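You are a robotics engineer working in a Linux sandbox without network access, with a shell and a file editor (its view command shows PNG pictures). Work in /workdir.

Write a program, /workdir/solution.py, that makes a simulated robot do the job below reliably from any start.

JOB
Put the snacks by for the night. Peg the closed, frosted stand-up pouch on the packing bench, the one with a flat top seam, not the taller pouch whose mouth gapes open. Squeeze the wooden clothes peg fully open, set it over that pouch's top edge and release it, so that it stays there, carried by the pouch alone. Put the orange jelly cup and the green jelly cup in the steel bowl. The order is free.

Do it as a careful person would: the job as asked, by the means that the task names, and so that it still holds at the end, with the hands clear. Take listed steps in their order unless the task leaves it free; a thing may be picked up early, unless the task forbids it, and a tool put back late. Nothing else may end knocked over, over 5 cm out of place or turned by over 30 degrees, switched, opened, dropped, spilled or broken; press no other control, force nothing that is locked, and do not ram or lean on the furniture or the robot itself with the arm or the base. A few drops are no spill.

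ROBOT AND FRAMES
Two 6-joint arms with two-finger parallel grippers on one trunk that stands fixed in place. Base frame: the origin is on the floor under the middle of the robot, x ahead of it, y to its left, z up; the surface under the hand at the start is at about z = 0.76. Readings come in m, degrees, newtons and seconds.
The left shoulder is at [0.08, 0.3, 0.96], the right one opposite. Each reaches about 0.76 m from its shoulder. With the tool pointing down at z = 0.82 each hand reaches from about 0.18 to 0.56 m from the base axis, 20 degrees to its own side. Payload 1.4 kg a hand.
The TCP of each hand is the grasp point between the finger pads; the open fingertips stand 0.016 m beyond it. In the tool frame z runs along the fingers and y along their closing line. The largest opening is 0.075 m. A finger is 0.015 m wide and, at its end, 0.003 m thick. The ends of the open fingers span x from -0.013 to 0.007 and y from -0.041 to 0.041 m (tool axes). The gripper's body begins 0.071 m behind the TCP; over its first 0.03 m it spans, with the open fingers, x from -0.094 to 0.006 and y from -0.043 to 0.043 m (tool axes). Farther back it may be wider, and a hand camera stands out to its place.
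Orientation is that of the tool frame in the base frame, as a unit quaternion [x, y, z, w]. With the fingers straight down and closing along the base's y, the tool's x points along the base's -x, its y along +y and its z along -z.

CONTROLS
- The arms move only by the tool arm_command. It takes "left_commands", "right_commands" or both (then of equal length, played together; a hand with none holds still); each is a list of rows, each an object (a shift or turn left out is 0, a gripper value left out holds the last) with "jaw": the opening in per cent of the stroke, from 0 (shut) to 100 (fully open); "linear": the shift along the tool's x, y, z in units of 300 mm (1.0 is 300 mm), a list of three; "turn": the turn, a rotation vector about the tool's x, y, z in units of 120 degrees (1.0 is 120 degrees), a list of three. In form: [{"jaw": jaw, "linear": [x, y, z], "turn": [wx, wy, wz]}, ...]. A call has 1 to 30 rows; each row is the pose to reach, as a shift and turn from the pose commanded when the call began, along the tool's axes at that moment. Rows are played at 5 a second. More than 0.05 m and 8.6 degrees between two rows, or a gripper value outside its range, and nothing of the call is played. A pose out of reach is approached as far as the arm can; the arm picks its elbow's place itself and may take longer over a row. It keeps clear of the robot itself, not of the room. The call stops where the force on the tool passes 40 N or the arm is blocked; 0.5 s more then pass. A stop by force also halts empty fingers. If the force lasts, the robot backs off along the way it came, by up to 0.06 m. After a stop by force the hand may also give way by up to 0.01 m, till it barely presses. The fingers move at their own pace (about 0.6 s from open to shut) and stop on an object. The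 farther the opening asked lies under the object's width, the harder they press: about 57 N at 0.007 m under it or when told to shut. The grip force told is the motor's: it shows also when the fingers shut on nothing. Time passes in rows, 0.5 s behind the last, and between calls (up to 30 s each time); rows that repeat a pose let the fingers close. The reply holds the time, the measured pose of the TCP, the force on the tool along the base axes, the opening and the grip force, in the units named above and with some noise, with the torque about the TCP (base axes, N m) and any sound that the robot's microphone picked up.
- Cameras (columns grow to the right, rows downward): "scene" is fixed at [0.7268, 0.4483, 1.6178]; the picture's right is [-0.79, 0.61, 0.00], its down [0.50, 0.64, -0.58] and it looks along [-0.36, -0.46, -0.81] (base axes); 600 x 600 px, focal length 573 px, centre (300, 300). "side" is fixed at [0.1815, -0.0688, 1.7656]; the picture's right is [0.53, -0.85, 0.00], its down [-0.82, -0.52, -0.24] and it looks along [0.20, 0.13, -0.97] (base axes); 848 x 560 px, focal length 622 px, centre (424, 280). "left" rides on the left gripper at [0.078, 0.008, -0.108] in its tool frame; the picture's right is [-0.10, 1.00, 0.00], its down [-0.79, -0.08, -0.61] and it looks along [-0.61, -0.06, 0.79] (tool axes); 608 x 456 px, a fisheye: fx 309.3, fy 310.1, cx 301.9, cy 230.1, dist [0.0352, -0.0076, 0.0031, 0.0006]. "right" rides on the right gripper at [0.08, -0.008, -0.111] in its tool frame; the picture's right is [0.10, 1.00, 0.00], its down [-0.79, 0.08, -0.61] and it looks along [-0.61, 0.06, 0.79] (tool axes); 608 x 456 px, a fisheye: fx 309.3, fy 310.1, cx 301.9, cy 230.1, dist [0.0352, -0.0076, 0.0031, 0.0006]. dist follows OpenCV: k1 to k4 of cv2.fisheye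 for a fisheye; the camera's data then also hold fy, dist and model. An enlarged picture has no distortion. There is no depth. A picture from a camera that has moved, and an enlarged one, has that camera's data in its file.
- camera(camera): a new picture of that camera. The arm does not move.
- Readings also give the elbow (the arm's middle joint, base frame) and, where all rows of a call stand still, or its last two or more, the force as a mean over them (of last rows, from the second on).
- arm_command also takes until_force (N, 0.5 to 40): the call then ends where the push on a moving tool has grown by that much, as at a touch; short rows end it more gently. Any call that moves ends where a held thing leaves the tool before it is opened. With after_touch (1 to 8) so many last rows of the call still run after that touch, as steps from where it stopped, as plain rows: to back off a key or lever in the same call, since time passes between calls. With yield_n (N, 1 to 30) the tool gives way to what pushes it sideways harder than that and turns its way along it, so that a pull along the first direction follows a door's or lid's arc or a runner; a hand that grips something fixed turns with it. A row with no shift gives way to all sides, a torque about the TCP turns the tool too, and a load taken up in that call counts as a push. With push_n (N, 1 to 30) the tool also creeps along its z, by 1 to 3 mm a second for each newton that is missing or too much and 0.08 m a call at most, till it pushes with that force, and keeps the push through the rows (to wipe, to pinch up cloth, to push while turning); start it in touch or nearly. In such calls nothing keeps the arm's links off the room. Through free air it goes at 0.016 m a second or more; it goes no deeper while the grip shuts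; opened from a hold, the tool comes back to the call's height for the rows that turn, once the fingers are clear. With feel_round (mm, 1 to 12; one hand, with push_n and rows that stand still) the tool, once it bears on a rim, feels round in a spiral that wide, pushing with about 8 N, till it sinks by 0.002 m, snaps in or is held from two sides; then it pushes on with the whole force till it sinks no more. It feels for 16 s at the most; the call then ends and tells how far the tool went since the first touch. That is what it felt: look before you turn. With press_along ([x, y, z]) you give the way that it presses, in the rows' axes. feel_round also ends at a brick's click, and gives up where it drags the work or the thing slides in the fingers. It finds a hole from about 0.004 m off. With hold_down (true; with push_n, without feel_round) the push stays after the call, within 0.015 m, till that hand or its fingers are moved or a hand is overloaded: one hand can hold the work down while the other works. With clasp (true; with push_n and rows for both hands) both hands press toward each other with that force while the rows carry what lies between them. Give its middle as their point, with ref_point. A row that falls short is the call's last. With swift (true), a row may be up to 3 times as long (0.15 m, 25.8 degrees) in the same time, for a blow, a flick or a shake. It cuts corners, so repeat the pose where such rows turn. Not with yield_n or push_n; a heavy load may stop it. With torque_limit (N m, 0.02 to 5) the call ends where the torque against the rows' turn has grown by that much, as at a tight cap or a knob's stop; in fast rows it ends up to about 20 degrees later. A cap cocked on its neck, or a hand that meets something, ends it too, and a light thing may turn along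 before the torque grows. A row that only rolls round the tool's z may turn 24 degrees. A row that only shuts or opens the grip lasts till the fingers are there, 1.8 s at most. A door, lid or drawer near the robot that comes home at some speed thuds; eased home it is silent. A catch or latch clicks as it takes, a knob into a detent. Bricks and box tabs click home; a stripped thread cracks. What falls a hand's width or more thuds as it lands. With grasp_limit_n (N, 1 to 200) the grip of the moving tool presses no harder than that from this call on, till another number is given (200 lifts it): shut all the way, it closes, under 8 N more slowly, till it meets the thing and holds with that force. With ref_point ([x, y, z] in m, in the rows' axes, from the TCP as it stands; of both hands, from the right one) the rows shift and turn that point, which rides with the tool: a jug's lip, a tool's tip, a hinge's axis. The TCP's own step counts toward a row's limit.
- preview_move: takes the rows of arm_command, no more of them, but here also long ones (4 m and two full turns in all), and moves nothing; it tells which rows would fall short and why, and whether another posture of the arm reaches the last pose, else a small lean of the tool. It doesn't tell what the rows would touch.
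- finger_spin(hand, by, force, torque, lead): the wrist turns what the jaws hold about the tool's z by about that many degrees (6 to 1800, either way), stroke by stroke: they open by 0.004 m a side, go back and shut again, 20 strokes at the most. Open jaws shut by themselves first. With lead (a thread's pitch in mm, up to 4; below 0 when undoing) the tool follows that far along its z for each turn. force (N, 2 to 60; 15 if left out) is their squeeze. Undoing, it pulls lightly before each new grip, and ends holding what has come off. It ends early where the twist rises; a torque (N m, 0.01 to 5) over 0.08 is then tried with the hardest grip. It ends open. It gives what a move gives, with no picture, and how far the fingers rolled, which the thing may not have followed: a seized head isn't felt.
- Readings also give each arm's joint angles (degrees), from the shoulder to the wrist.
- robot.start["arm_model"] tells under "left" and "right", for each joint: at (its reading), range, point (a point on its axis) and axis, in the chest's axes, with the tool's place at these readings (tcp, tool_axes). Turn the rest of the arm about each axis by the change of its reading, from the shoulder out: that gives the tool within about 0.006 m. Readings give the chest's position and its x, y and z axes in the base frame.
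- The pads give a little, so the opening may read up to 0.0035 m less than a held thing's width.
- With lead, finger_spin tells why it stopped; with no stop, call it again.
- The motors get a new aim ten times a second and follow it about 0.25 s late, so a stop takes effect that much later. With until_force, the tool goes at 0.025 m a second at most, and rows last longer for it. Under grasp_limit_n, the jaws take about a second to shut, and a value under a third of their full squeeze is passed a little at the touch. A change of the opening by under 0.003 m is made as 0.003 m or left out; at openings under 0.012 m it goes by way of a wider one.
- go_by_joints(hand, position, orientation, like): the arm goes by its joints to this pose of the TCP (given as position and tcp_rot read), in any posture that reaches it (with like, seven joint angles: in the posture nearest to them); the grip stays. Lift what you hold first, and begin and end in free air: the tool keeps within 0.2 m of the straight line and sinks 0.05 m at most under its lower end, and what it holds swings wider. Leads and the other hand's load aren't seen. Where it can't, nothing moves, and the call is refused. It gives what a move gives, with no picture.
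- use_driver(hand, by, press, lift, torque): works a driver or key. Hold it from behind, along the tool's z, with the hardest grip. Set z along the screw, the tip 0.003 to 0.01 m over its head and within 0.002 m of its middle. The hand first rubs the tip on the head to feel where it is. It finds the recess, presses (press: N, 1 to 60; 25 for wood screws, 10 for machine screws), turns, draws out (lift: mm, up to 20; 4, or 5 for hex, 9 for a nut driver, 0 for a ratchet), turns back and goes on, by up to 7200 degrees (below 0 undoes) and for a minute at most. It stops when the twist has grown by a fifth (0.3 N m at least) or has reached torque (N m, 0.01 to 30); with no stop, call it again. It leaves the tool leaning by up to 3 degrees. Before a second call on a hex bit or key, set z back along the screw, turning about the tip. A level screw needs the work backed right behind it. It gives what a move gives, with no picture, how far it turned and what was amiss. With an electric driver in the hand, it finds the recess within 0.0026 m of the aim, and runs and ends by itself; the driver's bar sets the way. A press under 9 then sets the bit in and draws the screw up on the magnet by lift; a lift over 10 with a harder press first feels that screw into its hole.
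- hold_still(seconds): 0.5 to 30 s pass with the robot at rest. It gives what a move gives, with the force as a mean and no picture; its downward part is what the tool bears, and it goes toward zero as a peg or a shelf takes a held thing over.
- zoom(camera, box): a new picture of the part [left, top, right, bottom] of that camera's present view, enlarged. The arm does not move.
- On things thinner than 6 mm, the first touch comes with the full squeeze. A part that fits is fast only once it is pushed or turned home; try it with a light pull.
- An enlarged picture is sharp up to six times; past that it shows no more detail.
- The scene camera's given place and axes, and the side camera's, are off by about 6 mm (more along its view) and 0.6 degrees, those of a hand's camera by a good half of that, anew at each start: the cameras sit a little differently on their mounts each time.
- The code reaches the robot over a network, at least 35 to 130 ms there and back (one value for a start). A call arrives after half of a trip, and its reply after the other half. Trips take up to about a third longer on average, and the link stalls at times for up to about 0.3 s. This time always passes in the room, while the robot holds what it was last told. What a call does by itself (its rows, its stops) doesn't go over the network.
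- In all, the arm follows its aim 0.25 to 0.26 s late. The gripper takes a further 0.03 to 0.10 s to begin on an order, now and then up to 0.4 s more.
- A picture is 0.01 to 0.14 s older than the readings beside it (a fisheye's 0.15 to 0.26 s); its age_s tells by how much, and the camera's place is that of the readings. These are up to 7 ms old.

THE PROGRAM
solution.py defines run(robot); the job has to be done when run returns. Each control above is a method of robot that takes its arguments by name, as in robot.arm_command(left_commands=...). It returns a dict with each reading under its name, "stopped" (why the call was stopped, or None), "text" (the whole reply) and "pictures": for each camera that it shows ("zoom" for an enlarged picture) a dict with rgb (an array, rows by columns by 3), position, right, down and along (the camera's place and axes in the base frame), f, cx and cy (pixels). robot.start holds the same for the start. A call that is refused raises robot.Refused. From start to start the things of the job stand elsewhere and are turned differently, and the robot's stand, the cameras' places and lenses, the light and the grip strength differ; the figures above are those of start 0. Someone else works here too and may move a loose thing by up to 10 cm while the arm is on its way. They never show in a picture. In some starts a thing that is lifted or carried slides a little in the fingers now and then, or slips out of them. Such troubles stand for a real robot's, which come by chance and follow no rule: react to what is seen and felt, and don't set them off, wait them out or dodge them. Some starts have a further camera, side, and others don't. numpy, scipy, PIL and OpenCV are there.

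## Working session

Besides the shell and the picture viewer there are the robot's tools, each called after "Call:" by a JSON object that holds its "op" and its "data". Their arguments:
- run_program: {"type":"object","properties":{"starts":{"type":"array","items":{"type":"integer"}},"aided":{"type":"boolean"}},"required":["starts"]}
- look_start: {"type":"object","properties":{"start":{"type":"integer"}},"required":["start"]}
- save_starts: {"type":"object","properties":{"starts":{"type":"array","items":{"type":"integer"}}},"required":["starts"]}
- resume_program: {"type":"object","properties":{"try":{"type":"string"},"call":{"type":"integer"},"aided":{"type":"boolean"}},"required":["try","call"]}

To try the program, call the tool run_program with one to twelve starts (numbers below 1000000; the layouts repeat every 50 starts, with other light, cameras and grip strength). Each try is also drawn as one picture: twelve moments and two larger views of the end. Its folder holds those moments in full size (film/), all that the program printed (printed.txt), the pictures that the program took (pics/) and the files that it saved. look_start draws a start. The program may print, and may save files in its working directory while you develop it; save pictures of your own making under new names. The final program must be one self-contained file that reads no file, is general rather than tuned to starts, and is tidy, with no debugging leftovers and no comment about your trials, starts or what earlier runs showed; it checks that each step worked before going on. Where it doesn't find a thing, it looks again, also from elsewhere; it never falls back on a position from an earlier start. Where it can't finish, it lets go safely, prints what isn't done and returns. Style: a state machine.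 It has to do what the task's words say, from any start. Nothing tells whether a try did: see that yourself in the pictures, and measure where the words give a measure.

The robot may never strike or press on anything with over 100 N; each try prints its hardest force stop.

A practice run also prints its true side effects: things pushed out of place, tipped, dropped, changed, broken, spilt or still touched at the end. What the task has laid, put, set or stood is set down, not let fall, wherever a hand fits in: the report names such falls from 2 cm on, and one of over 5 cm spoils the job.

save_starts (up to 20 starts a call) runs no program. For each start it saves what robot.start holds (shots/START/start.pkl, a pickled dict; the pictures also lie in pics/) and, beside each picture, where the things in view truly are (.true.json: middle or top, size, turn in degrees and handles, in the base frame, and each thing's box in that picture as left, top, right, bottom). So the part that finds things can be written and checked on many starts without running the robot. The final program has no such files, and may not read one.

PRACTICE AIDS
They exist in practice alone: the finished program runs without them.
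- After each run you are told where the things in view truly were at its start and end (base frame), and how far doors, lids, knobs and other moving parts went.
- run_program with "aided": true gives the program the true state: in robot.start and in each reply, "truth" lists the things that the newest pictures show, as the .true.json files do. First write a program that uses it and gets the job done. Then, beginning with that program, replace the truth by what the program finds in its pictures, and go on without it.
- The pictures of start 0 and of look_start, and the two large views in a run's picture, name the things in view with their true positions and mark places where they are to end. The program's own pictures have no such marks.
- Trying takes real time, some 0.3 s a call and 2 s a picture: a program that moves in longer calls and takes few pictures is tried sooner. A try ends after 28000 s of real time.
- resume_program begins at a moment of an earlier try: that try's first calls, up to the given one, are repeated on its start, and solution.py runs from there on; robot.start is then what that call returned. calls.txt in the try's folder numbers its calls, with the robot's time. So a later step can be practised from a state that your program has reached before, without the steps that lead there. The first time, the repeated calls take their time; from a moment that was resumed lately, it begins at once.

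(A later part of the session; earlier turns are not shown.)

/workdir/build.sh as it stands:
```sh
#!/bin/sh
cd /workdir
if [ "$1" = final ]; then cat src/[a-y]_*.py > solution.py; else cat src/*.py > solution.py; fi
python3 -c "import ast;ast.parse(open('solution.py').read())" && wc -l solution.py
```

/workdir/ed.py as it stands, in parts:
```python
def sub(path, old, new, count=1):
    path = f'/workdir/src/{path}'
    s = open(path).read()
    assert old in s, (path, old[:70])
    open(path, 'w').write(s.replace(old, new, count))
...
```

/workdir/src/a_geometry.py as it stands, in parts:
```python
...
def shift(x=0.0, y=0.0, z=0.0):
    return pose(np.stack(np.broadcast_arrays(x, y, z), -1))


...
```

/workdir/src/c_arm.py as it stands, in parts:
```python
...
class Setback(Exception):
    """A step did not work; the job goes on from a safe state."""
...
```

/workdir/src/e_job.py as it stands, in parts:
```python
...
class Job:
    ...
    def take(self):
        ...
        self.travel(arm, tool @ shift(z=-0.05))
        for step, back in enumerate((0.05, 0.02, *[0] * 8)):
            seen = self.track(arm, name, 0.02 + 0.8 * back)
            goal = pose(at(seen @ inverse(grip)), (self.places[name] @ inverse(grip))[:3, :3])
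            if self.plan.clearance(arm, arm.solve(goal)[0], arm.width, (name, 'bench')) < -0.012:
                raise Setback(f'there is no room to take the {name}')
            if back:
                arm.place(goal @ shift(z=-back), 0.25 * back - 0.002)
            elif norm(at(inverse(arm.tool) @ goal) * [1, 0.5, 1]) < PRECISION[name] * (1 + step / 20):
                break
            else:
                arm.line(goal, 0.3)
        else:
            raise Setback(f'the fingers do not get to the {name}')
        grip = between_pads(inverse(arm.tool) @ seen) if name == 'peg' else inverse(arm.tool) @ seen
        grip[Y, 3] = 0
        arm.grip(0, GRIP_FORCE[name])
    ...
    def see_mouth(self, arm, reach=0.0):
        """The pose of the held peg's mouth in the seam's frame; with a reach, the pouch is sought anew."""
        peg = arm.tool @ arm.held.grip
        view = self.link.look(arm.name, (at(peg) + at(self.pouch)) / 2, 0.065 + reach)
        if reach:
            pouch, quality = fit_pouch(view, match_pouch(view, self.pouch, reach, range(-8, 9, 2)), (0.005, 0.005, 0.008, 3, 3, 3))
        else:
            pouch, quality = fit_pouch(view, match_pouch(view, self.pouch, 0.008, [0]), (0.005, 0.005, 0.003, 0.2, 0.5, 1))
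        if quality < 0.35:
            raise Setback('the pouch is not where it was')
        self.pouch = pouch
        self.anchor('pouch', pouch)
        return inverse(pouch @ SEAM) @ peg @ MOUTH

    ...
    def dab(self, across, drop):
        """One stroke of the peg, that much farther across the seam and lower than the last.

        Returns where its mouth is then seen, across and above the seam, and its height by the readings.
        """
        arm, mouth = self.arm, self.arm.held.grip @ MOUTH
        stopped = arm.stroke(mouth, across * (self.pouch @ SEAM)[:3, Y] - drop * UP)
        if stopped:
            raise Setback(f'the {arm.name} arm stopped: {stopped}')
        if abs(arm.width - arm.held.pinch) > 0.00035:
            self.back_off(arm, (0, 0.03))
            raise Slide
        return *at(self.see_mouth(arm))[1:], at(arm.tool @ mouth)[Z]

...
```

```bash
cd /workdir && cat src/d_plan.py src/z_debug.py; cat ed.py st.sh lg.sh
```

```text
# ------------------------------------------------------------------ planning

BOXES = {  # boxes that cover each thing: frame and half size
    'peg': [(shift(), PEG_HALF)],
    'pouch': [(SEAM @ shift(z=-0.08), (0.076, 0.013, 0.08)), (SEAM @ shift(z=-0.098), (0.074, 0.034, 0.062))],
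    'sealer': [(shift(), SEALER_HALF + 0.015), (SEALER_LEVER, (0.18, 0.04, 0.035))],
    **dict.fromkeys(CUPS, [(shift(z=0.011), (0.018, 0.018, 0.012))]),
}
SHELF = shift(0.02, 0, 0.8), (0.11, 0.4, 0.16)  # carries the arms
OPENING = {'peg': 0.028, **dict.fromkeys(CUPS, 0.052)}
RELEASE = {'peg': 0.021, **dict.fromkeys(CUPS, 0.044)}
SLANT = 60  # between the fingers and the peg that they have pinched on the bench
TIPPED = 56  # the peg, rolled that far onto an edge, falls on its side
TAIL_GRIP = shift(0.016, 0, 0.022) @ turn(Y, SLANT - 90) @ turn(X, -90)  # its pose in that hand
BITE = 0.0029  # how far the peg's mouth goes over the seam: only the very edge is stiff enough to carry it


def between_pads(grip):
    """The nearest pose in the tool frame in which two of the peg's faces lie flat on the pads."""
    across = abs(grip[Y, :3]).argmax()
    grip = grip @ turn(X, 180 * (grip[Y, across] < 0))
    turned = Rotation.from_rotvec(np.cross(grip[:3, across], [0, 1, 0])).as_matrix()
    return pose(at(grip) * [1, 0, 1], turned @ grip[:3, :3])


def on_its_side(peg):
    """Whether the peg lies so that a hand can pinch its tails from above."""
    return abs(peg[Z, Y]) > 0.7


def box_distance(frame, half, points):
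    beyond = abs(carry(inverse(frame), points)) - half
    return norm(np.maximum(beyond, 0), axis=-1) + np.minimum(beyond.max(-1), 0)


def ball_distance(points, middles, radii):
    squares = (points ** 2).sum(-1)[..., None] - 2 * points @ middles.T + (middles ** 2).sum(-1)
    return (np.sqrt(np.maximum(squares, 0)) - radii).min(-1)


def distance_to(name, frame, points):
    if name != 'bowl':
        return np.min([box_distance(frame @ part, half, points) for part, half in BOXES[name]], 0)
    local = points - at(frame)
    out, up = norm(local[..., :2], axis=-1), local[..., Z]
    wall = abs(np.minimum(BOWL_SPHERE - np.hypot(out, up + 0.003), up + BOWL_DEPTH))
    return np.minimum(np.hypot(out - 0.097, up) - 0.003, np.where(up < 0, wall, 1))


class Held:
    """A thing in a hand, with its pose in the tool frame; for the open peg also the width over its tails."""

    def __init__(self, name, grip, pinch=None):
        self.name, self.grip, self.pinch = name, grip, pinch
        if name == 'peg':
            middles, radius = grid(np.linspace(-0.03, 0.03, 5), [0], [0]).T, 0.006
        else:
            middles, radius = np.r_[circle(0.015, 0.003, 8), [[0, 0, 0.017]]], 0.005
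        self.balls = np.c_[carry(grip, middles), np.full(len(middles), radius)]


class Planner:
    """Knows where the things stand, and picks poses and routes that keep clear of them.

    A merit is zero at best, and -inf where nothing is fit.
    """

    def __init__(self, arms):
        self.arms = arms
        self.places = {}
        self.random = np.random.default_rng(0)
        self.map_frame, self.bare = shift(0.5, 0, BENCH), np.zeros((201, 201), np.uint8)

    def other(self, arm):
        return next(other for other in self.arms.values() if other is not arm)

    def map_bench(self, view):
        self.bare |= view.flatten(view.colour('bench'), self.map_frame, 0.5, 0.005) > 0.5

    def bare_around(self, points):
        """How far the bench is bare around points on it."""
        reach = cv2.distanceTransform(cv2.morphologyEx(self.bare, cv2.MORPH_CLOSE, disc(3)), cv2.DIST_L2, 5)
        cells = (points - at(self.map_frame))[..., 1::-1] / 0.005 + 100
        return 0.005 * map_coordinates(reach, np.moveaxis(cells, -1, 0), order=1)

    def on_sealer(self, view, place):
        """Whether what a camera shows at a place is in fact a part of the sealer."""
        sight = np.linspace(at(place), at(view.frame), 100)
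        return 'sealer' in self.places and box_distance(self.places['sealer'], SEALER_HALF, sight).min() < 0

    def in_bowl(self, name):
        return name in CUPS and {name, 'bowl'} <= set(self.places) and apart(self.places[name], self.places['bowl']) < 0.066

    def room(self, points, skip=()):
        """The distance from points to the nearest thing."""
        gaps = [distance_to(name, frame, points) for name, frame in self.places.items() if name not in skip]
        return np.min([np.ones(points.shape[:-1]), *gaps], 0)

    def gaps(self, arm, joints, width, skip=()):
        """The gap from each of the arm's balls to anything.

        Skipping the bench spares only fingers and load; skipping the other arm counts on its going home.
        """
        middles, radii = arm.balls(joints, width, None if 'load' in skip else arm.held)
        gaps = np.minimum(self.room(middles, skip),
                          middles[..., Z] - BENCH + 0.025 * ('bench' in skip) * (radii < 0.018))
        gaps[..., :-9] = np.minimum(gaps[..., :-9], box_distance(*SHELF, middles[..., :-9, :]))
        other = self.other(arm)
        others = other.balls(HOME if 'arm' in skip else other.joints, other.width, other.held)
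        return np.minimum(gaps, ball_distance(middles, *others) - 0.015) - radii

    def clearance(self, *conditions):
        return self.gaps(*conditions).min(-1)

    def rate(self, arm, ways, width, skip=(), need=0.006, want=0.03):
        """The merits of ways (candidate, step, pose), by the arm's slack and clearance."""
        joints, slack = arm.solve(ways)
        gaps = self.gaps(arm, joints, width, skip).min(1, initial=1)
        slack, gap, limbs = slack.min(1), gaps.min(1, initial=1), gaps[:, -9:].min(1, initial=1)
        merit = 400 * np.minimum(gap, 0) + sum(weight * np.minimum(share - 1, 0) for weight, share
                                               in ((2, gap / want), (3, limbs / 0.04), (1.5, slack / 18)))
        return np.where((gap > need) & (slack > 3), merit, -np.inf)

    def best(self, arm, ways, cost, options, *conditions):
        """The best merit among ways that have a cost, and the option that belongs to it."""
        fit = np.flatnonzero(arm.solve(ways)[1].min(1, initial=99) > 3)
        fit, found = fit[np.argsort(cost[fit])], (-np.inf, None)
        for some in np.array_split(fit, len(fit) // 100 + 1):
            if not len(some) or -cost[some[0]] < found[0]:
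                break
            merit = self.rate(arm, ways[some], *conditions) - cost[some]
            if merit.max() > found[0]:
                found = merit.max(), options[some[merit.argmax()]]
        return found

    def route(self, arm, goal):
        """The shortest of a few chains of joint positions to the goal that soon gains a good clearance."""
        start = arm.joints
        ends = np.array([start, goal])[:, None]
        end_gaps, end_balls = self.gaps(arm, ends, arm.width), arm.balls(ends, arm.width, arm.held)[0]
        lifts = np.array([(0, -a, -b, 0, 0, 0) for a, b in ((0, 0), (8, 0), (8, 8), (20, 0), (15, 15), (32, 10))])
        chains = [[start, start + a, *middle, goal + b, goal] for middle in ([], [HOME]) for a in lifts for b in lifts]
        chains.sort(key=lambda chain: norm(np.diff(chain, axis=0) * [1, 1, 1, 0.5, 0.5, 0.3], axis=1).sum())
        detours = self.random.uniform(-1, 1, (200, 2, 6)) * [15, 12, 12, 20, 15, 15] + [0, -12, -5, 0, 0, 0]
        most, best = -np.inf, None
        for chain in chains + [[start, start + a, *middle, goal + b, goal] for a, b in detours for middle in ([], [HOME])]:
            path = through(chain, 15)
            gaps = self.gaps(arm, path, arm.width)
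            gone = norm(arm.balls(path, arm.width, arm.held)[0] - end_balls, axis=-1)
            spare = (gaps - np.minimum((end_gaps + 0.25 * gone).min(0), 0.04)).min() + 0.004
            clear = (gaps > np.minimum(end_gaps.min(0) - 0.004, 0.012)).all()
            if clear and spare > most and arm.solve(arm.frames(path)[-1])[1].min() > 0:
                most, best = spare, chain[1:]
            if most > 0 or best is not None and chain is chains[-1]:
                break
        if best is None:
            raise Setback(f'no clear way for the {arm.name} arm')
        return best

    def vantage(self, arm, point, cost, distances=(0.26, 0.32), skip=()):
        """A pose well clear of everything from which the hand's camera sees a point."""
        yaw, tilt, roll, aim, away = grid(range(-135, 136, 15), range(0, 61, 10), range(-90, 91, 30), (8, 20), distances)
        sights = pose(point) @ turn(Z, yaw) @ FINGERS_DOWN @ turn(Y, -tilt) @ turn(Z, roll)
        tools = sights @ shift(z=-away) @ turn(Y, aim) @ pose(-CAMERA)
        rays = carry(sights, grid([0], [0], -np.linspace(0.02, 0.25, 12)).T)
        cost = (cost(-sights[:, :3, Z]) + 3 * (self.room(rays, skip).min(1) < 0.025)
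                + norm(arm.solve(tools)[0] - arm.joints, axis=1) / 200)
        return self.best(arm, tools[:, None], cost, tools, arm.width, (), 0.035, 0.07)

    def grasp(self, arm, name, place, by_tails=False, facing=0):
        """The tool's pose on a cup, on the upper half of the peg or, if that lies on its side, on its tails."""
        foot, rest = footprint(name, place)
        if by_tails:
            yaw, tilt, roll = grid([180], (SLANT - 90, SLANT - 85), (-7, 0, 7))
            foot, height, cost = foot @ shift(-0.0205), 0.0005, (tilt + 90 - SLANT) / 3 + abs(roll) / 5
        elif name == 'peg':
            yaw, tilt, roll = grid([facing], range(-10, 31, 5), (-14, -7, 0, 7, 14))
            cost = (tilt / 15 - 0.6) ** 2 + abs(roll) / 10
            foot, height = (foot @ shift(0.02), 0.0015) if on_its_side(place) else (foot @ shift(0.008), 0.007)
        else:
            lying = abs(rest[Z, Z]) < 0.9
            yaw, tilt, roll = grid(range(0, 360, 180 if lying else 10), range(-20, 41, 10), [0])
            cost, height = abs(tilt - 20) / 60, 0.005
        axes = turn(Z, yaw) @ FINGERS_DOWN @ turn(X, roll) @ turn(Y, -tilt)
        corners = [(x, y, z) for x, z in ((0.006, 0), (-0.005, 0), (-0.024, -0.02)) for y in (-0.008, 0.008)]
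        tips = shift(z=height - carry(axes, corners)[..., Z].min(1)) @ axes @ shift(z=-0.016)
        pads = carry(tips, [(-0.001, 0, 0.011)])[:, 0] * [1, 1, 0]
        tools = foot @ pose(-pads) @ tips
        ways = tools[:, None] @ shift(z=-np.array([0, 0.025, 0.05]))
        stretch = max(apart(foot, arm.frames(HOME)[0]) - 0.47, 0)
        cost = cost + abs(arm.solve(tools)[0][:, 5]) / 300 + stretch / 0.07
        return self.best(arm, ways, cost, tools, OPENING[name], (name, 'bench', 'arm', 'load'), -0.008)

    def into_bowl(self, arm, grip):
        """The tool's pose for letting go of a cup low inside the bowl, and the way out from there."""
        middle, half = np.array([(-0.03, 0, 0, 40, 0, 0), (0.045, 0.04, 30, 30, 115, 1)])
        found = -np.inf, None
        for spread, count in ((1, 20000), (0.3, 4000), (0.3, 4000), (0.1, 2000)):
            draws = middle + spread * half * self.random.uniform(-1, 1, (count, 6))
            ways, cost = self.bowl_ways(arm, grip, *draws.T)
            merit, k = self.best(arm, ways, cost, range(count), RELEASE[arm.held.name], ('bench', 'load', 'arm', *CUPS), -0.02, 0.015)
            if merit > found[0]:
                found, middle = (merit, ways[k]), draws[k]
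        return found

    def bowl_ways(self, arm, grip, out, aside, yaw, tilt, roll, spare):
        """Ways out of the bowl for a cup held just above its wall, and their costs."""
        bowl = self.places['bowl']
        outward = at(bowl) - at(arm.frames(HOME)[0])
        facing = pose(at(bowl)) @ turn(Z, np.degrees(np.arctan2(outward[Y], outward[X])))
        cups = turn(Z, yaw) @ FINGERS_DOWN @ turn(Y, -tilt) @ turn(Z, roll) @ grip
        cups = shift(out, aside) @ pose(-carry(cups, [(0, 0, 0.008)])[:, 0]) @ cups
        points = carry(cups, np.concatenate([piece[::3] for piece in CUP]))
        wall = -0.003 - np.sqrt(np.maximum(BOWL_SPHERE ** 2 - (points[..., :2] ** 2).sum(-1), 0))
        fall = 0.07 * spare ** 4
        height = (np.maximum(wall, -BOWL_DEPTH) - points[..., Z]).max(1) + 0.005 + fall
        cups = facing @ shift(z=height) @ cups
        ups, backs = np.array([(0, 0.02, 0.05, 0.09), (0, 0, 0.01, 0.025)])
        ways = shift(z=ups) @ (cups @ inverse(grip))[:, None] @ shift(z=-backs)
        others = [self.places[name] for name in CUPS if self.in_bowl(name)]
        if others:
            crowding = np.maximum(0.046 - apart(cups, others[0]), 0) / 0.007
        else:
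            crowding = np.maximum(0.5 - abs(aside) / 0.04, 0)
        return ways, (height + BOWL_DEPTH + fall) / 0.015 + (1 - cups[:, Z, Z]) + crowding

    def onto_bench(self, arm, name, grip, usefulness):
        """The tool's pose for setting a thing on bare bench, where it is of the most use.

        A peg that is held by its sides is set on an edge, so that it tips over.
        """
        x, y, yaw, tilt = self.random.uniform((0.28, -0.3, -180, -25), (0.52, 0.3, 180, 40), (30000, 4)).T
        if name == 'peg' and abs(grip[Y, Y]) > 0.7:
            loads = turn(Z, yaw) @ turn(X, np.sign(tilt) * TIPPED) @ turn(X, 180 * (grip[Z, Z] > 0))
        else:
            loads = turn(Z, yaw) @ FINGERS_DOWN @ turn(Y, -tilt) @ pose(-at(grip)) @ grip
        shape = np.concatenate(peg_slats() if name == 'peg' else [piece[::3] for piece in CUP])
        height = -carry(loads, shape)[..., Z].min(1)
        loads = shift(x, y, BENCH + height) @ loads
        free = np.minimum(self.bare_around(at(loads)), self.room(at(loads), (name,)) - 0.01)
        cost = np.hypot(x - 0.38, y) / 0.3 + height / 0.004 - np.minimum(free, 0.08) / 0.03
        some = np.flatnonzero(free > 0.04)
        some = some[arm.solve(loads[some] @ inverse(grip))[1] > 3]
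        some = some[np.argsort(cost[some])[:1500]]
        ways = shift(z=np.array([0, 0.05])) @ (loads[some] @ inverse(grip))[:, None]
        merit = self.rate(arm, ways, RELEASE[name], (name, 'bench', 'arm'), 0.002) - cost[some]
        rated = [(merit[k] + max(usefulness(loads[some[k]]), -20), ways[k, 0]) for k in np.argsort(-merit)[:600:6]]
        return max(rated, key=first, default=(-np.inf, None))

    def onto_pouch(self, arm, grip):
        """The pose of the peg's mouth on the top edge, in the seam's frame, with the rolls in the camera's view."""
        flip, along, tip, lean = grid((0, 180), (0.005, 0.015, 0.025, 0.035, 0.045), (-8, -4, 0, 4, 8), (-4, 0, 4))
        seats = turn(Z, flip) @ shift(-along) @ turn(Z, 90) @ turn(Y, 90 + tip) @ turn(Z, lean)
        tools = self.places['pouch'] @ SEAM @ seats @ inverse(grip @ MOUTH)
        ways = np.stack([shift(z=-BITE) @ tools, shift(z=0.02) @ tools, shift(z=0.01) @ tools @ shift(z=-0.05)], 1)
        ends = carry(inverse(shift(z=0.01) @ tools) @ self.places['pouch'], ROLL_ENDS) - CAMERA
        unseen = np.mean(ends[..., X] > 0.05 * ends[..., Z], -1)
        cost = along / 0.08 + abs(tip) / 10 + abs(lean) / 6 + 4 * unseen
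        return self.best(arm, ways, cost, seats, 0.045, ('peg', 'arm', 'load'), 0.002, 0.02)




# ---- development hooks
import functools, pickle, time as _time, traceback
np.set_printoptions(precision=1, suppress=True, linewidth=200)
_S = dict(n=0, truth=None, link=None, pic=0)
def _true(name):
    key = dict(green='jelly cup', orange='jelly cup', peg='clothes peg', pouch='green wafer roll pouch', bowl='steel mixing bowl')[name]
    return [t for t in (_S['truth'] or []) if t['name'] == key]
class _Spy:
    def __init__(s, r): s.r = r; s.start = r.start; s.Refused = r.Refused
    def __getattr__(s, k):
        f = getattr(s.r, k)
        def g(**kw):
            o = f(**kw); _S['n'] += 1
            if 'truth' in o and o.get('pictures'): _S['truth'] = o['truth']
            if o.get('pictures'): _S['cam'] = kw['camera']
            if o.get('stopped'): print('   STOP', o['stopped'])
            if 'sound' in o.get('text', '') or 'heard' in o.get('text', ''): print('   SOUND', [l for l in o['text'].split('\n') if 'sound' in l or 'heard' in l])
            return o
        return g
def _wrap_fit(fname, pieces, name):
    f = globals()[fname]
    def g(view, *a, **k):
        place, q = f(view, *a, **k)
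        nm = a[0] if name is None else name
        cam = _S.get('cam'); txt = ''
        T = _true(nm)
        if T and 'yaw' in T[0]:
            t = min(T, key=lambda t: norm(np.array(t['centre']) - at(place)))
            dz = dict(green=0.011, orange=0.011, peg=-0.003, pouch=-0.0245, bowl=-0.045)[nm]
            txt = f" err {(at(place) + [0, 0, dz] - t['centre']) * 1000} yaw {(heading(place) - t['yaw'] + 180) % 360 - 180:.1f} ttilt {t['tilt']}"
        if cam in ('left', 'right'):
            txt += f" intool {at(inverse(_S['link'].arms[cam].tool) @ place) * 1000} up {place[2, :3] * 57.3}"
        _S['pic'] += 1
        print(f"  [{_S['n']}] #{_S['pic']} {cam} {nm} q={q:.2f} at {at(place) * 1000}{txt}")
        if cam not in ('left', 'right') and q > 0.8: return place, q
        im = np.ascontiguousarray((view.rgb[..., ::-1] * 255).astype(np.uint8))
        P = pieces(a, k)
        pts = carry(place, outline(view, P, place, 0.0015 if nm != 'bowl' else 0.008) if P else np.r_[ROLL_ENDS, grid(np.linspace(-.065, .065, 40), [0], [0.0545]).T])
        for u in view.project(pts).clip(-5000, 5000): cv2.circle(im, np.int32(np.round(u * 8)), 10, (0, 0, 255), -1, cv2.LINE_AA, 3)
        cv2.imwrite(f"fit{_S['pic']:03d}_{cam}_{nm}_{q:.2f}.jpg", im)
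        if cam in ('left', 'right') or q < 0.6:
            pickle.dump(dict(f=fname, data=view.data, frame=view.frame, gain=_S['link'].gains[cam], a=a, k=k, out=(place, q), truth=T, tool=_S['link'].arms[cam].tool if cam in ('left', 'right') else None), open(f"fit{_S['pic']:03d}.pkl", 'wb'))
        return place, q
    globals()[fname] = g
_wrap_fit('fit_cup', lambda a, k: CUP, None)
_wrap_fit('fit_peg', lambda a, k: peg_slats(a[2] if len(a) > 2 else 0), 'peg')
_wrap_fit('fit_lying_peg', lambda a, k: peg_slats(), 'peg')
_wrap_fit('fit_bowl', lambda a, k: [circle(BOWL_RIM, count=72)], 'bowl')
_wrap_fit('fit_pouch', lambda a, k: None, 'pouch')
def _wrap(cls, name, after=None):
    f = getattr(cls, name)
    @functools.wraps(f)
    def g(s, *a, **k):
        if after is None: print(f"[{_S['n']}] t={s.link.readings['time']} {name.upper()} {s.todo} {s.arm and s.arm.name}")
        o = f(s, *a, **k)
        if after: print(f"  [{_S['n']}] {name}", after(s, a, o))
        return o
    setattr(cls, name, g)
for _n in ('prepare', 'choose', 'inspect', 'take', 'relay', 'put_in_bowl', 'hand_over', 'squeeze', 'hover', 'feel_edge', 'straddle', 'let_go', 'check_peg', 'recover', 'give_up', 'search'):
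    if hasattr(Job, _n): _wrap(Job, _n)
_wrap(Arm, 'grip', lambda s, a, o: f"{s.name} {a} -> {o} F={s.link.readings[s.name + '_grasp_force']}")
_wrap(Arm, 'line', lambda s, a, o: f"{s.name} left {untwist(inverse(s.tool) @ a[0]) * [1000, 1000, 1000, 1, 1, 1]} F={s.link.readings[s.name + '_contact_force']} w={s.width}")
_wrap(Job, 'calibrate', lambda s, a, o: s.link.offsets[a[0].name] * 1000)
_wrap(Job, 'dab', lambda s, a, o: f'{np.array(a) * 1000} -> {np.array(o) * 1000} edge {(s.edge or 0) * 1000:.1f}')
_wrap(Job, 'choose_taker', lambda s, a, o: f'{s.taker.name}')
for _n in ('into_bowl', 'onto_bench', 'vantage'): _wrap(Planner, _n, lambda s, a, o: f'{a[0].name} {o[0]:.2f}')
def _mouth(s, a, o):
    txt = f"{at(o) * 1000} tip {o[Y, X] * 57.3:.1f} lean {o[X, X] * 57.3:.1f} skew {o[Y, Y] * 57.3:.1f} w={a[0].width}"
    j, p = [t for t in _S['truth'] or [] if t['name'] == 'clothes peg jaw'], _true('pouch')
    if j and p and 'yaw' in p[0]:
        F = shift(*p[0]['centre']) @ turn(Z, p[0]['yaw'])
        if F[:3, X] @ s.pouch[:3, X] < 0: F = F @ turn(Z, 180)
        tv = carry(inverse(F @ shift(z=0.0255) @ SEAM), [j[0]['pivot']])[0] - [0, 0, 0.036]
        ev = at(o @ inverse(MOUTH)) - [0, 0, 0.036]
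        txt += f" | pivot est {ev * 1000} true {tv * 1000} jaw {j[0]['now']} ptilt {p[0]['tilt']}"
    elif p: txt += ' SOFT' * ('yaw' not in p[0])
    return txt
_wrap(Job, 'see_mouth', _mouth)
_fe = fork_evidence
def fork_evidence(v, p):
    o = _fe(v, p); print(f'  fork {o:.3f}'); return o
def run(robot):
    import io, contextlib
    with open('log.txt', 'w', buffering=1) as log, contextlib.redirect_stdout(log):
        job = Job(_Spy(robot)); _S['link'] = job.link
        if os.environ.get('X') or os.path.exists('/workdir/todo.txt'): job.todo = open('/workdir/todo.txt').read().split(); globals()['MOST_STEPS'] = 36
        try: job.run()
        except Exception: traceback.print_exc(file=log)
    L = open('log.txt').read().split('\n')
    print('\n'.join(l[:150] for l in L if l and not l.startswith(('[', '  [', '  fork', '   SOUND')))[-500:])
import os
def sub(path, old, new, count=1):
    path = f'/workdir/src/{path}'
    s = open(path).read()
    assert old in s, (path, old[:70])
    open(path, 'w').write(s.replace(old, new, count))
def between(path, a, b, new):
    path = f'/workdir/src/{path}'
    s = open(path).read()
    i = s.index(a); j = s.index(b, i + 1)
    open(path, 'w').write(s[:i] + new + s[j:])
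A, B, C, D, E, G = 'a_geometry.py', 'b_vision.py', 'c_arm.py', 'd_plan.py', 'e_job.py', 'z_debug.py'
#!/bin/sh
# st.sh run: states, troubles and grips in one line each
grep -E "^\[|^[a-z]|STOP|grip .*\(0," runs/$1/log.txt | grep -vE "CHOOSE|PREPARE" | sed -E "s/ t=[0-9.]+//; s/\['.*'\]//; s/; the commanded.*//; s/ +/ /g; s/ F=.*//" | tr '\n' '|' | fold -w 4000; echo
#!/bin/sh
# lg.sh run from to [pattern to drop]
awk -v a=$2 -v b=$3 '{ if (match($0,/\[[0-9]+\]/)) n=substr($0,RSTART+1,RLENGTH-2)+0; if (n>=a && n<=b) print }' runs/$1/log.txt | grep -vE " side | scene |${4:-ZZZ}" | sed -E 's/ +/ /g; s/ttilt/tt/; s/ptilt/pt/' | cut -c1-${5:-170}
```

```bash
cd /workdir && cat src/b_vision.py
```

```text
# ------------------------------------------------------------------ seeing

COLOURS = {  # ranges of hue, saturation and value
    'green': ((118, 170), (0.42, 1), (0.12, 1)),
    'orange': ((12, 36), (0.42, 1), (0.12, 1)),
    'wood': ((30, 55), (0.21, 0.8), (0.12, 1)),
    'rolls': ((62, 116), (0.25, 1), (0.15, 1)),
    'teal': ((165, 195), (0.25, 0.7), (0.2, 1)),
    'bench': ((196, 216), (0.33, 1), (0.2, 1)),
    'grey': ((0, 360), (0, 0.3), (0, 1)),
}
BENCH_BLUE = np.array([0.59, 1.0, 1.26])


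class Lens:
    """A camera's place and projection."""

    def __init__(self, picture):
        self.data = picture
        self.size = np.array(picture['rgb'].shape[1::-1])
        self.frame = pose(picture['position'], np.stack([picture[k] for k in ('right', 'down', 'along')], 1))

    def project(self, points):
        local = (np.asarray(points) - at(self.frame)) @ self.frame[:3, :3]
        radius = norm(local[..., :2], axis=-1, keepdims=True) + 1e-12
        angle = np.minimum(np.arctan2(radius, local[..., 2:]), 1.5)
        if self.data.get('model') == 'fisheye':
            spread = angle * np.polyval([*self.data['dist'][::-1], 1], angle ** 2)
        else:
            spread = np.tan(angle)
        focal = [self.data['f'], self.data.get('fy', self.data['f'])]
        centre = [self.data['cx'] - 0.5, self.data['cy'] - 0.5]
        return local[..., :2] / radius * spread * focal + centre

    def scale(self, point):
        """Pixels per metre at a point."""
        return self.data['f'] / norm(point - at(self.frame))

    def shows(self, points):
        pixels = self.project(points)
        return ((pixels > 1) & (pixels < self.size - 2)).all(-1)


class View(Lens):
    """A picture with its camera."""

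    def __init__(self, picture, gain=1.0):
        super().__init__(picture)
        self.rgb = cv2.GaussianBlur(np.float32(picture['rgb'] * gain / 255), (0, 0), 0.7).clip(0, 1)
        self.hsv = cv2.cvtColor(self.rgb, cv2.COLOR_RGB2HSV)

    def read(self, image, points):
        """The image's values where the points appear, zero outside the picture."""
        pixels = np.moveaxis(self.project(points), -1, 0)[::-1]
        return map_coordinates(image, pixels, np.float32, order=1)

    def flatten(self, image, frame, half, step):
        """The image laid onto a square in the frame's xy plane."""
        ticks = np.arange(-round(half / step), round(half / step) + 1) * step
        x, y = np.meshgrid(ticks, ticks)
        return self.read(image, carry(frame, np.stack([x, y, 0 * x], -1)))

    def colour(self, name):
        low, high = np.array(COLOURS[name], float).T
        return cv2.inRange(self.hsv, low, high) // 255


def white_balance(picture):
    """Gains that bring the bench's blue close to its usual hue."""
    view = View(picture)
    blue = view.rgb[cv2.inRange(view.hsv, (185, 0.3, 0.35), (225, 0.8, 1)) > 0]
    if len(blue) < 1000:
        return np.ones(3)
    blue = np.median(blue, 0)
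    return (BENCH_BLUE * blue[1] / blue) ** 0.85


def disc(radius):
    return cv2.getStructuringElement(cv2.MORPH_ELLIPSE, (2 * int(round(radius)) + 1,) * 2)


def grow(mask, pixels):
    return cv2.dilate(mask.astype(np.uint8), disc(pixels))


def sharpen(view, mask):
    """Moves a mask's edge to halfway between the colours on either side of it."""
    inside, outside = cv2.erode(mask, disc(2)), 1 - grow(mask, 3)
    unlike = []
    for part in (inside, outside):
        colour = cv2.GaussianBlur(view.rgb * part[..., None], (0, 0), 3)
        weight = cv2.GaussianBlur(np.float32(part), (0, 0), 3)[..., None] + 1e-9
        unlike.append(norm(view.rgb - colour / weight, axis=-1))
    return inside | (1 - outside) & (unlike[0] < unlike[1])


def blobs(view, colour, height, around, half, step=0.001):
    """Patches of a colour on a level plane, as (pose, length, width, area)."""
    plane = shift(around[0], around[1], height)
    flat = (view.flatten(view.colour(colour), plane, half, step) > 0.5).astype(np.uint8)
    flat = cv2.morphologyEx(flat, cv2.MORPH_CLOSE, np.ones((3, 3)))
    for contour in cv2.findContours(flat, cv2.RETR_EXTERNAL, cv2.CHAIN_APPROX_SIMPLE)[0]:
        (column, row), sides, angle = cv2.minAreaRect(contour)
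        place = plane @ shift(column * step - half, row * step - half)
        yield (place @ turn(Z, angle + 90 * (sides[1] > sides[0])), max(sides) * step,
               min(sides) * step, cv2.contourArea(contour) * step ** 2)


def stencil(flat, points, step):
    """For each spot of a flattened image, the image's mean over the points laid around that spot."""
    cells = np.round(np.asarray(points)[:, :2] / step).astype(int)
    border, size = abs(cells).max(), len(flat)
    padded = np.pad(flat, border)
    return sum(padded[row:row + size, column:column + size] for column, row in cells + border) / len(cells)


def peaks(votes, least, spacing, step):
    """Up to three highest spots of a flattened image, as (shift from its middle, row, column)."""
    votes, middle = np.float32(votes), len(votes) // 2
    for _ in range(3):
        row, column = np.unravel_index(votes.argmax(), votes.shape)
        if votes[row, column] > least:
            yield shift((column - middle) * step, (row - middle) * step), row, column
        cv2.circle(votes, (int(column), int(row)), round(spacing / step), 0, -1)


def outline(view, pieces, frame, spacing):
    """Points, in the body's frame, on the outline of a body made of convex pieces."""
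    flats = [view.project(carry(frame, piece)).astype(np.float32) for piece in pieces]
    hulls = [cv2.convexHull(flat, returnPoints=False)[:, 0] for flat in flats]
    result = []
    for k, (piece, hull) in enumerate(zip(pieces, hulls)):
        points = np.concatenate([np.linspace(a, b, int(norm(b - a) / spacing) + 1, endpoint=False)
                                 for a, b in zip(piece[hull], piece[np.roll(hull, 1)])])
        others = [flats[j][hulls[j]] for j in range(len(pieces)) if j != k]
        result += [point for point, pixel in zip(points, view.project(carry(frame, points)))
                   if all(cv2.pointPolygonTest(other, tuple(pixel), True) < -1 for other in others)]
    return np.array(result)


def soften(errors):
    """Residuals whose squares grow only slowly for outliers."""
    return np.sign(errors) * np.sqrt(np.log1p(errors ** 2))


def refine(residuals, start):
    """Least squares on parameters that are counted in their own standard deviations."""
    def total(x):
        return np.r_[residuals(x), x]

    def slope(x):
        return np.stack([(total(x + d) - total(x - d)) / 0.02 for d in 0.01 * np.eye(len(x))], 1)

    return least_squares(total, start, slope, method='lm', max_nfev=25).x


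def fit_outline(view, mask, hidden, pieces, guess, doubt, grain=0.0004):
    """Moves a body until its outline lies on the mask's edge.

    doubt: how far the guess may be off, as a twist in the body's frame.
    Returns the pose and the share of the outline that agrees with the picture.
    """
    mask = mask.astype(np.uint8)
    edge = (cv2.distanceTransform(1 - mask, cv2.DIST_L2, 0) - cv2.distanceTransform(mask, cv2.DIST_L2, 0)
            + mask - 0.5) / view.scale(at(guess))
    grain = max(grain, 0.8 / view.scale(at(guess)))
    step, doubt = np.zeros(6), np.array(doubt, float)
    for tolerance in (8 * grain, 3 * grain, grain, grain):
        frame = guess @ twist(step * doubt)
        every = outline(view, pieces, frame, 3 * grain)
        placed = carry(frame, every)
        points = every[view.shows(placed) & (view.read(hidden, placed) < 0.5)]
        if len(points) < 12:
            return guess, 0.0

        def errors(step):
            return view.read(edge, carry(guess @ twist(step * doubt), points))

        step = refine(lambda step: 12 / np.sqrt(len(points)) * soften(errors(step) / tolerance), step)
    agreeing = np.sum(abs(errors(step)) < 2 * grain)
    return guess @ twist(step * doubt), agreeing / max(len(points), 0.5 * len(every))


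def rough_cups(view, colour, around, half):
    """Patches that may be the cup: vivid, or amid bare bench. The likeliest first."""
    middle, rated = grid(*[np.linspace(-0.012, 0.012, 7)] * 2, [0.012]).T, []
    for place, length, width, area in blobs(view, colour, BENCH + 0.008, around, half):
        if 0.018 < length < 0.06 and width > 0.013 and area > 0.0002 and area > 0.55 * length * width:
            cup = pose([*at(place)[:2], BENCH])
            vivid = np.percentile(view.read(view.hsv[..., 1], carry(cup, middle)), 85)
            rated.append((2 * vivid + view.read(view.colour('bench'), carry(cup, circle(0.035))).mean(), cup))
    return [cup for rating, cup in sorted(rated, key=first, reverse=True) if rating > 1.25]


def rough_pegs(view, around, half, step=0.002):
    """Wooden bars of the peg's length, the likeliest first."""
    plane = shift(around[0], around[1], BENCH + PEG_HALF[Z])
    wood = view.flatten(view.colour('wood') * (view.rgb[..., 1] - view.rgb[..., 2]), plane, half, step)
    wood = np.minimum(wood, 0.18) / 0.18
    bare = stencil(view.flatten(view.colour('bench'), plane, half, step), circle(0.045, count=16), step)
    thirds = [grid(middle + np.array([-0.008, 0, 0.008]), (-0.002, 0.002), [0]).T for middle in (-0.023, 0, 0.023)]
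    flanks = [grid(np.linspace(-0.03, 0.03, 5), [side], [0]).T for side in (-0.018, 0.018)]
    flanks += [grid(end * np.array([0.042, 0.048, 0.054]), [0], [0]).T for end in (-1, 1)]
    turns = turn(Z, np.arange(0, 180, 7.5))
    votes = np.array([np.min([stencil(wood, carry(turned, part), step) for part in thirds], 0)
                      - 0.5 * np.sum([stencil(wood, carry(turned, part), step) for part in flanks], 0)
                      for turned in turns])
    return [plane @ spot @ turns[votes[:, row, column].argmax()]
            for spot, row, column in peaks(votes.max(0) * (0.4 + bare), 0.15, 0.04, step)]


def rough_pouches(view, around, half):
    return [pose([*at(place)[:2], BENCH + ROLLS_HEIGHT]) for place, length, width, area
            in blobs(view, 'rolls', BENCH + 0.065, around, half, 0.002) if area > 0.0012 and length < 0.25]


def rough_bowls(view, around, half, step=0.004):
    """The circle on the rim's level that is grey inside and coloured outside."""
    plane, grey = shift(around[0], around[1], BENCH + BOWL_HEIGHT), view.colour('grey')
    inside, outside = (view.flatten(image, plane, half + BOWL_RIM, step) for image in (grey, 1 - grey))
    votes = np.mean([stencil(inside, [0.92 * point], step) * stencil(outside, [1.08 * point], step)
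                     for point in circle(BOWL_RIM)], 0)
    return [plane @ spot for spot, row, column in peaks(votes, 0.35, 0.1, step)][:1]


def cup_in_bowl(view, colour, bowl, step=0.002):
    """Where a patch of the cup's colour lies on the steel of the bowl's bottom, or None."""
    plane = bowl @ shift(z=0.01 - BOWL_DEPTH)
    sight = at(view.frame) - at(plane)
    if sight[Z] < 0.9 * norm(sight[:2]):
        return None
    jelly, steel = (view.flatten(view.colour(name), plane, 0.1, step) for name in (colour, 'grey'))
    votes = stencil(jelly, np.r_[circle(0.004, count=4), circle(0.008, count=8)], step)
    votes *= stencil(steel, circle(0.028, count=16), step)
    return next((plane @ spot @ shift(z=-0.01) for spot, row, column in peaks(votes, 0.25, 0.02, step)
                 if norm(at(spot)) < 0.065), None)


def find_sealer(views):
    """The middle of the sealer's teal base, or None."""
    base = SEALER_HALF * grid(np.linspace(-1, 1, 12), (-1, 0, 1), (-1, 0, 1)).T
    lever = carry(SEALER_LEVER, grid(np.linspace(-0.05, 0.15, 10), (-0.015, 0, 0.015), (-0.01, 0.01)).T)
    x, y = grid(np.arange(0.5, 1.0, 0.01), np.arange(-0.7, 0.0, 0.01))
    places = shift(x, y, BENCH + SEALER_HALF[Z])
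    points = carry(places, np.r_[base, lever])
    votes = sum(view.read(view.colour('teal') - view.colour('bench').astype(np.float32), points).mean(1)
                for view in views)
    return places[votes.argmax()] if votes.max() > 0.1 else None


def fit_cup(view, colour, guess, doubt):
    scale = view.scale(at(guess))
    near = np.zeros(view.rgb.shape[:2], np.uint8)
    cv2.circle(near, np.int32(view.project(at(guess) + 0.008 * UP)), int(0.03 * scale), 1, -1)
    body = cv2.morphologyEx(view.colour(colour) & near, cv2.MORPH_CLOSE, disc(0.002 * scale))
    body = binary_fill_holes(body)
    near = grow(body, 0.004 * scale)
    mask = binary_fill_holes(body | near & (view.rgb[..., 0] > 0.62 * view.rgb[..., 2]))
    return fit_outline(view, mask, 0 * near, CUP, guess, doubt, 0.0005)


def fit_any_cup(view, colour, foot, doubt):
    """Fits the cup standing on its flange or, if that fits badly, in the other ways it can rest."""
    upright, lying, inverted = RESTS[colour]
    place, quality = fit_cup(view, colour, foot @ upright, doubt)
    if quality > 0.8:
        return place, quality
    guesses = [foot @ inverted, *(foot @ turn(Z, np.arange(0, 360, 45)) @ lying)]
    tipped = max((fit_cup(view, colour, guess, np.r_[doubt[:3], 10, 3, 10]) for guess in guesses), key=second)
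    return tipped if tipped[1] > quality + 0.15 else (place, quality)


def fit_bowl(view, guess, doubt):
    grey = cv2.morphologyEx(view.colour('grey'), cv2.MORPH_CLOSE, disc(0.004 * view.scale(at(guess))))
    return fit_outline(view, grey, 0 * grey, [circle(BOWL_RIM, count=72)], guess, doubt, 0.0015)


def wood_masks(view, scale):
    """Where the peg is, and where something dark may hide it."""
    wood = cv2.morphologyEx(view.colour('wood'), cv2.MORPH_OPEN, disc(0.0003 * scale))
    wood = binary_fill_holes(sharpen(view, wood))
    return wood, cv2.erode(np.uint8(~wood & (view.hsv[..., 2] < 0.4)), disc(0.0007 * scale))


def fit_peg(view, guess, doubt, opening=0.0):
    wood, hidden = wood_masks(view, view.scale(at(guess)))
    return fit_outline(view, wood, hidden, peg_slats(opening), guess, doubt, 0.0003)


def fit_lying_peg(view, guess, doubt):
    """Fits the peg on the bench, whose blue also sets off the shaded sides."""
    scale = view.scale(at(guess))
    wood, hidden = wood_masks(view, scale)
    whole = grow(wood, 0.012 * scale) & (view.rgb[..., 0] > 0.75 * view.rgb[..., 2])
    whole = binary_fill_holes(cv2.morphologyEx(whole, cv2.MORPH_CLOSE, disc(0.0012 * scale)))
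    nearer = pose(0.07 * (at(view.frame) - at(guess))) @ guess
    return max((fit_outline(view, mask, hidden & ~mask, peg_slats(), start, doubt, 0.0003)
                for mask, start in ((whole, guess), (whole, nearer), (wood, guess))), key=second)


def fork_evidence(view, peg):
    """Above zero if the gap between the peg's tails shows at its -x end, below if at its +x end."""
    facing = np.sign(carry(inverse(peg), [at(view.frame)])[0, Y]) * PEG_HALF[Y]

    def shade(along, across):
        points = carry(peg, grid(along, [facing], across).T)
        red, blue = (np.log(view.read(view.rgb[..., channel], points) + 0.05) for channel in (0, 2))
        return np.stack([red, 2 * (red - blue)], 1)

    oddness = []
    for end in (-1, 1):
        wood = np.median(shade(end * np.linspace(0.006, 0.014, 9), (-0.004, -0.003, 0.003, 0.004)), 0)
        gap = shade(end * np.linspace(0.02, 0.034, 15), (-0.002, -0.0015, -0.001, 0.001, 0.0015, 0.002))
        oddness.append(norm(gap - wood, axis=1).mean())
    return oddness[0] - oddness[1]


def orient_peg(view, peg):
    """The same pose with the peg's mouth and hinge the right way round."""
    ways = [peg @ turn(Z, yaw) @ turn(X, roll) for roll in (0, 90) for yaw in (0, 180)]
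    return max(ways, key=lambda way: fork_evidence(view, way))


def match_peg(view, guess, reach, opening=0.0):
    """Slides the peg across the line of sight to where it covers the most wood."""
    scale = view.scale(at(guess))
    wood, hidden = wood_masks(view, scale)
    score = np.where(wood, 1, np.where(hidden, 0, -1)).astype(np.float32)
    best = -np.inf, guess
    ticks = np.arange(-reach, reach + 1e-6, 0.0015)
    moves = grid(ticks, ticks, [0]).T @ view.frame[:3, :3].T
    for angle in (-8, -4, 0, 4, 8):
        turned = guess @ turn(Y, angle)
        inside = np.concatenate([(slat[:, None] + slat[None]).reshape(-1, 3) / 2 for slat in peg_slats(opening)])
        inside = 0.8 * inside + 0.2 * inside * [1, 0, 1]
        outside = grid(np.linspace(-0.04, 0.04, 11), [0], (-0.012, 0.012)).T
        outside = np.r_[outside, grid((-0.042, 0.042), [0], np.linspace(-0.005, 0.005, 5)).T]
        votes = sum(sign * view.read(score, carry(turned, points) + moves[:, None]).mean(1)
                    for sign, points in ((1, inside), (-0.6, outside)))
        if votes.max() > best[0]:
            best = votes.max(), pose(moves[votes.argmax()]) @ turned
    return best[1]


def peg_cover(view, peg, opening, up_to=0.032):
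    """The share of both slats that shows as wood, from the tails up to that far beyond the hinge."""
    middles = [carry(turn(Y, -side * opening / 2), grid(np.linspace(-0.02, up_to, 14), [0], [0.004 * side]).T)
               for side in (1, -1)]
    return view.read(np.float32(wood_masks(view, view.scale(at(peg)))[0]), carry(peg, np.concatenate(middles))).mean()


def find_fingertips(view, tool, width):
    """Where the corners of both fingertips appear, near where they should be; or None."""
    blue, green, red = view.rgb[..., 2], view.rgb[..., 1], view.rgb[..., 0]
    brightness = view.hsv[..., 2] + 3 * np.maximum(np.maximum(red, green) - blue - 0.04, 0)
    half, step, tips = 0.016, 0.0001, []
    for side in (-1, 1):
        plane = tool @ shift(0.006, side * (width / 2 + 0.0016), 0.016) @ turn(Y, -31)
        flat = view.flatten(brightness, plane, half, step)
        dark = np.uint8(flat < np.mean(np.percentile(flat, (2, 60))))
        labels = cv2.connectedComponents(cv2.morphologyEx(dark, cv2.MORPH_OPEN, disc(3)))[1]
        base = labels[:, 0][labels[:, 0] > 0]
        if not len(base):
            return None
        rows, columns = np.nonzero(labels == np.bincount(base).argmax())
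        seen = np.array([columns.max(), rows[columns > columns.max() - 8].mean()]) * step - half
        tips.append((at(plane), at(plane @ shift(*seen))))
    return np.swapaxes(tips, 0, 1)


def ring_likeness(view, frame, half, step):
    """How much each spot of a square in the frame's xy plane looks like the end of a wafer roll."""
    flat = view.flatten(view.rgb[..., 1] - 0.6 * view.rgb[..., 2], frame, half, step)
    ticks = np.arange(-round(0.006 / step), round(0.006 / step) + 1) * step
    radius = np.hypot(*np.meshgrid(ticks, ticks))
    hole, wall = radius < 0.0031, (radius > 0.0039) & (radius < 0.006)

    def mean(image, where):
        return cv2.filter2D(image, -1, np.float32(where / where.sum()))

    variance = np.maximum(mean(flat ** 2, hole | wall) - mean(flat, hole | wall) ** 2, 0)
    return (mean(flat, wall) - mean(flat, hole)) / (2.2 * np.sqrt(variance + 1.5e-4))


def match_pouch(view, guess, reach, headings, step=0.0005):
    """Slides and turns the pattern of roll ends around a guess to where it fits best."""
    border = round(0.045 / step)
    likeness = cv2.dilate(ring_likeness(view, guess, reach + 0.045, step), disc(0.0012 / step))
    turns = turn(Z, np.array(headings))
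    votes = np.array([stencil(likeness, carry(turned, ROLL_ENDS), step)[border:-border, border:-border]
                      for turned in turns])
    spot, row, column = next(peaks(votes.max(0), -np.inf, reach, step))
    return guess @ spot @ turns[votes[:, row, column].argmax()]


def fit_pouch(view, guess, doubt, step=0.0002):
    """Refines the pouch's pose on its roll ends; returns it and the share of them that agree."""
    x, doubt = np.zeros(6), np.array(doubt, float)
    for reach in (0.003, 0.002, 0.0015):
        frame, count, ends, spots = guess @ twist(x * doubt), round(reach / step), [], []
        for end in ROLL_ENDS:
            likeness = ring_likeness(view, frame @ pose(end), reach + 0.006, step)[30:-30, 30:-30]
            row, column = np.unravel_index(likeness.argmax(), likeness.shape)
            if likeness.max() > 0.5:
                ends.append(end)
                spots.append(end + [(column - count) * step, (row - count) * step, 0])
        if len(ends) < 5:
            return guess, 0.0
        pixels = view.project(carry(frame, spots))

        def errors(x):
            return (view.project(carry(guess @ twist(x * doubt), ends)) - pixels) / view.scale(at(guess))

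        x = refine(lambda x: 4 * soften(errors(x).ravel() / (0.25 * reach)), x)
    return guess @ twist(x * doubt), np.sum(norm(errors(x), axis=1) < 0.0007) / len(ROLL_ENDS)
```

```bash
cd /workdir && cat > p1.py <<'EOF'
from ed import *
sub(D, "foot @ shift(-0.0205), 0.0005,", "foot @ shift(-0.0205), 0.0015,")
sub(D, "TAIL_GRIP = shift(0.016, 0, 0.022)", "TAIL_GRIP = shift(0.016, 0, 0.023)")
sub(E, "PRECISION[name] * (1 + step / 20)", "PRECISION[name] * (0.7 + step / 5)")
sub(E, "arm.held.pinch) > 0.00035", "arm.held.pinch) > 0.00055")
sub(E, "if quality < 0.35:\n            raise Setback('the pouch is not", "if quality < 0.3:\n            raise Setback('the pouch is not")
EOF
python3 p1.py && rm todo.txt && ./build.sh
```

```text
1654 solution.py
```

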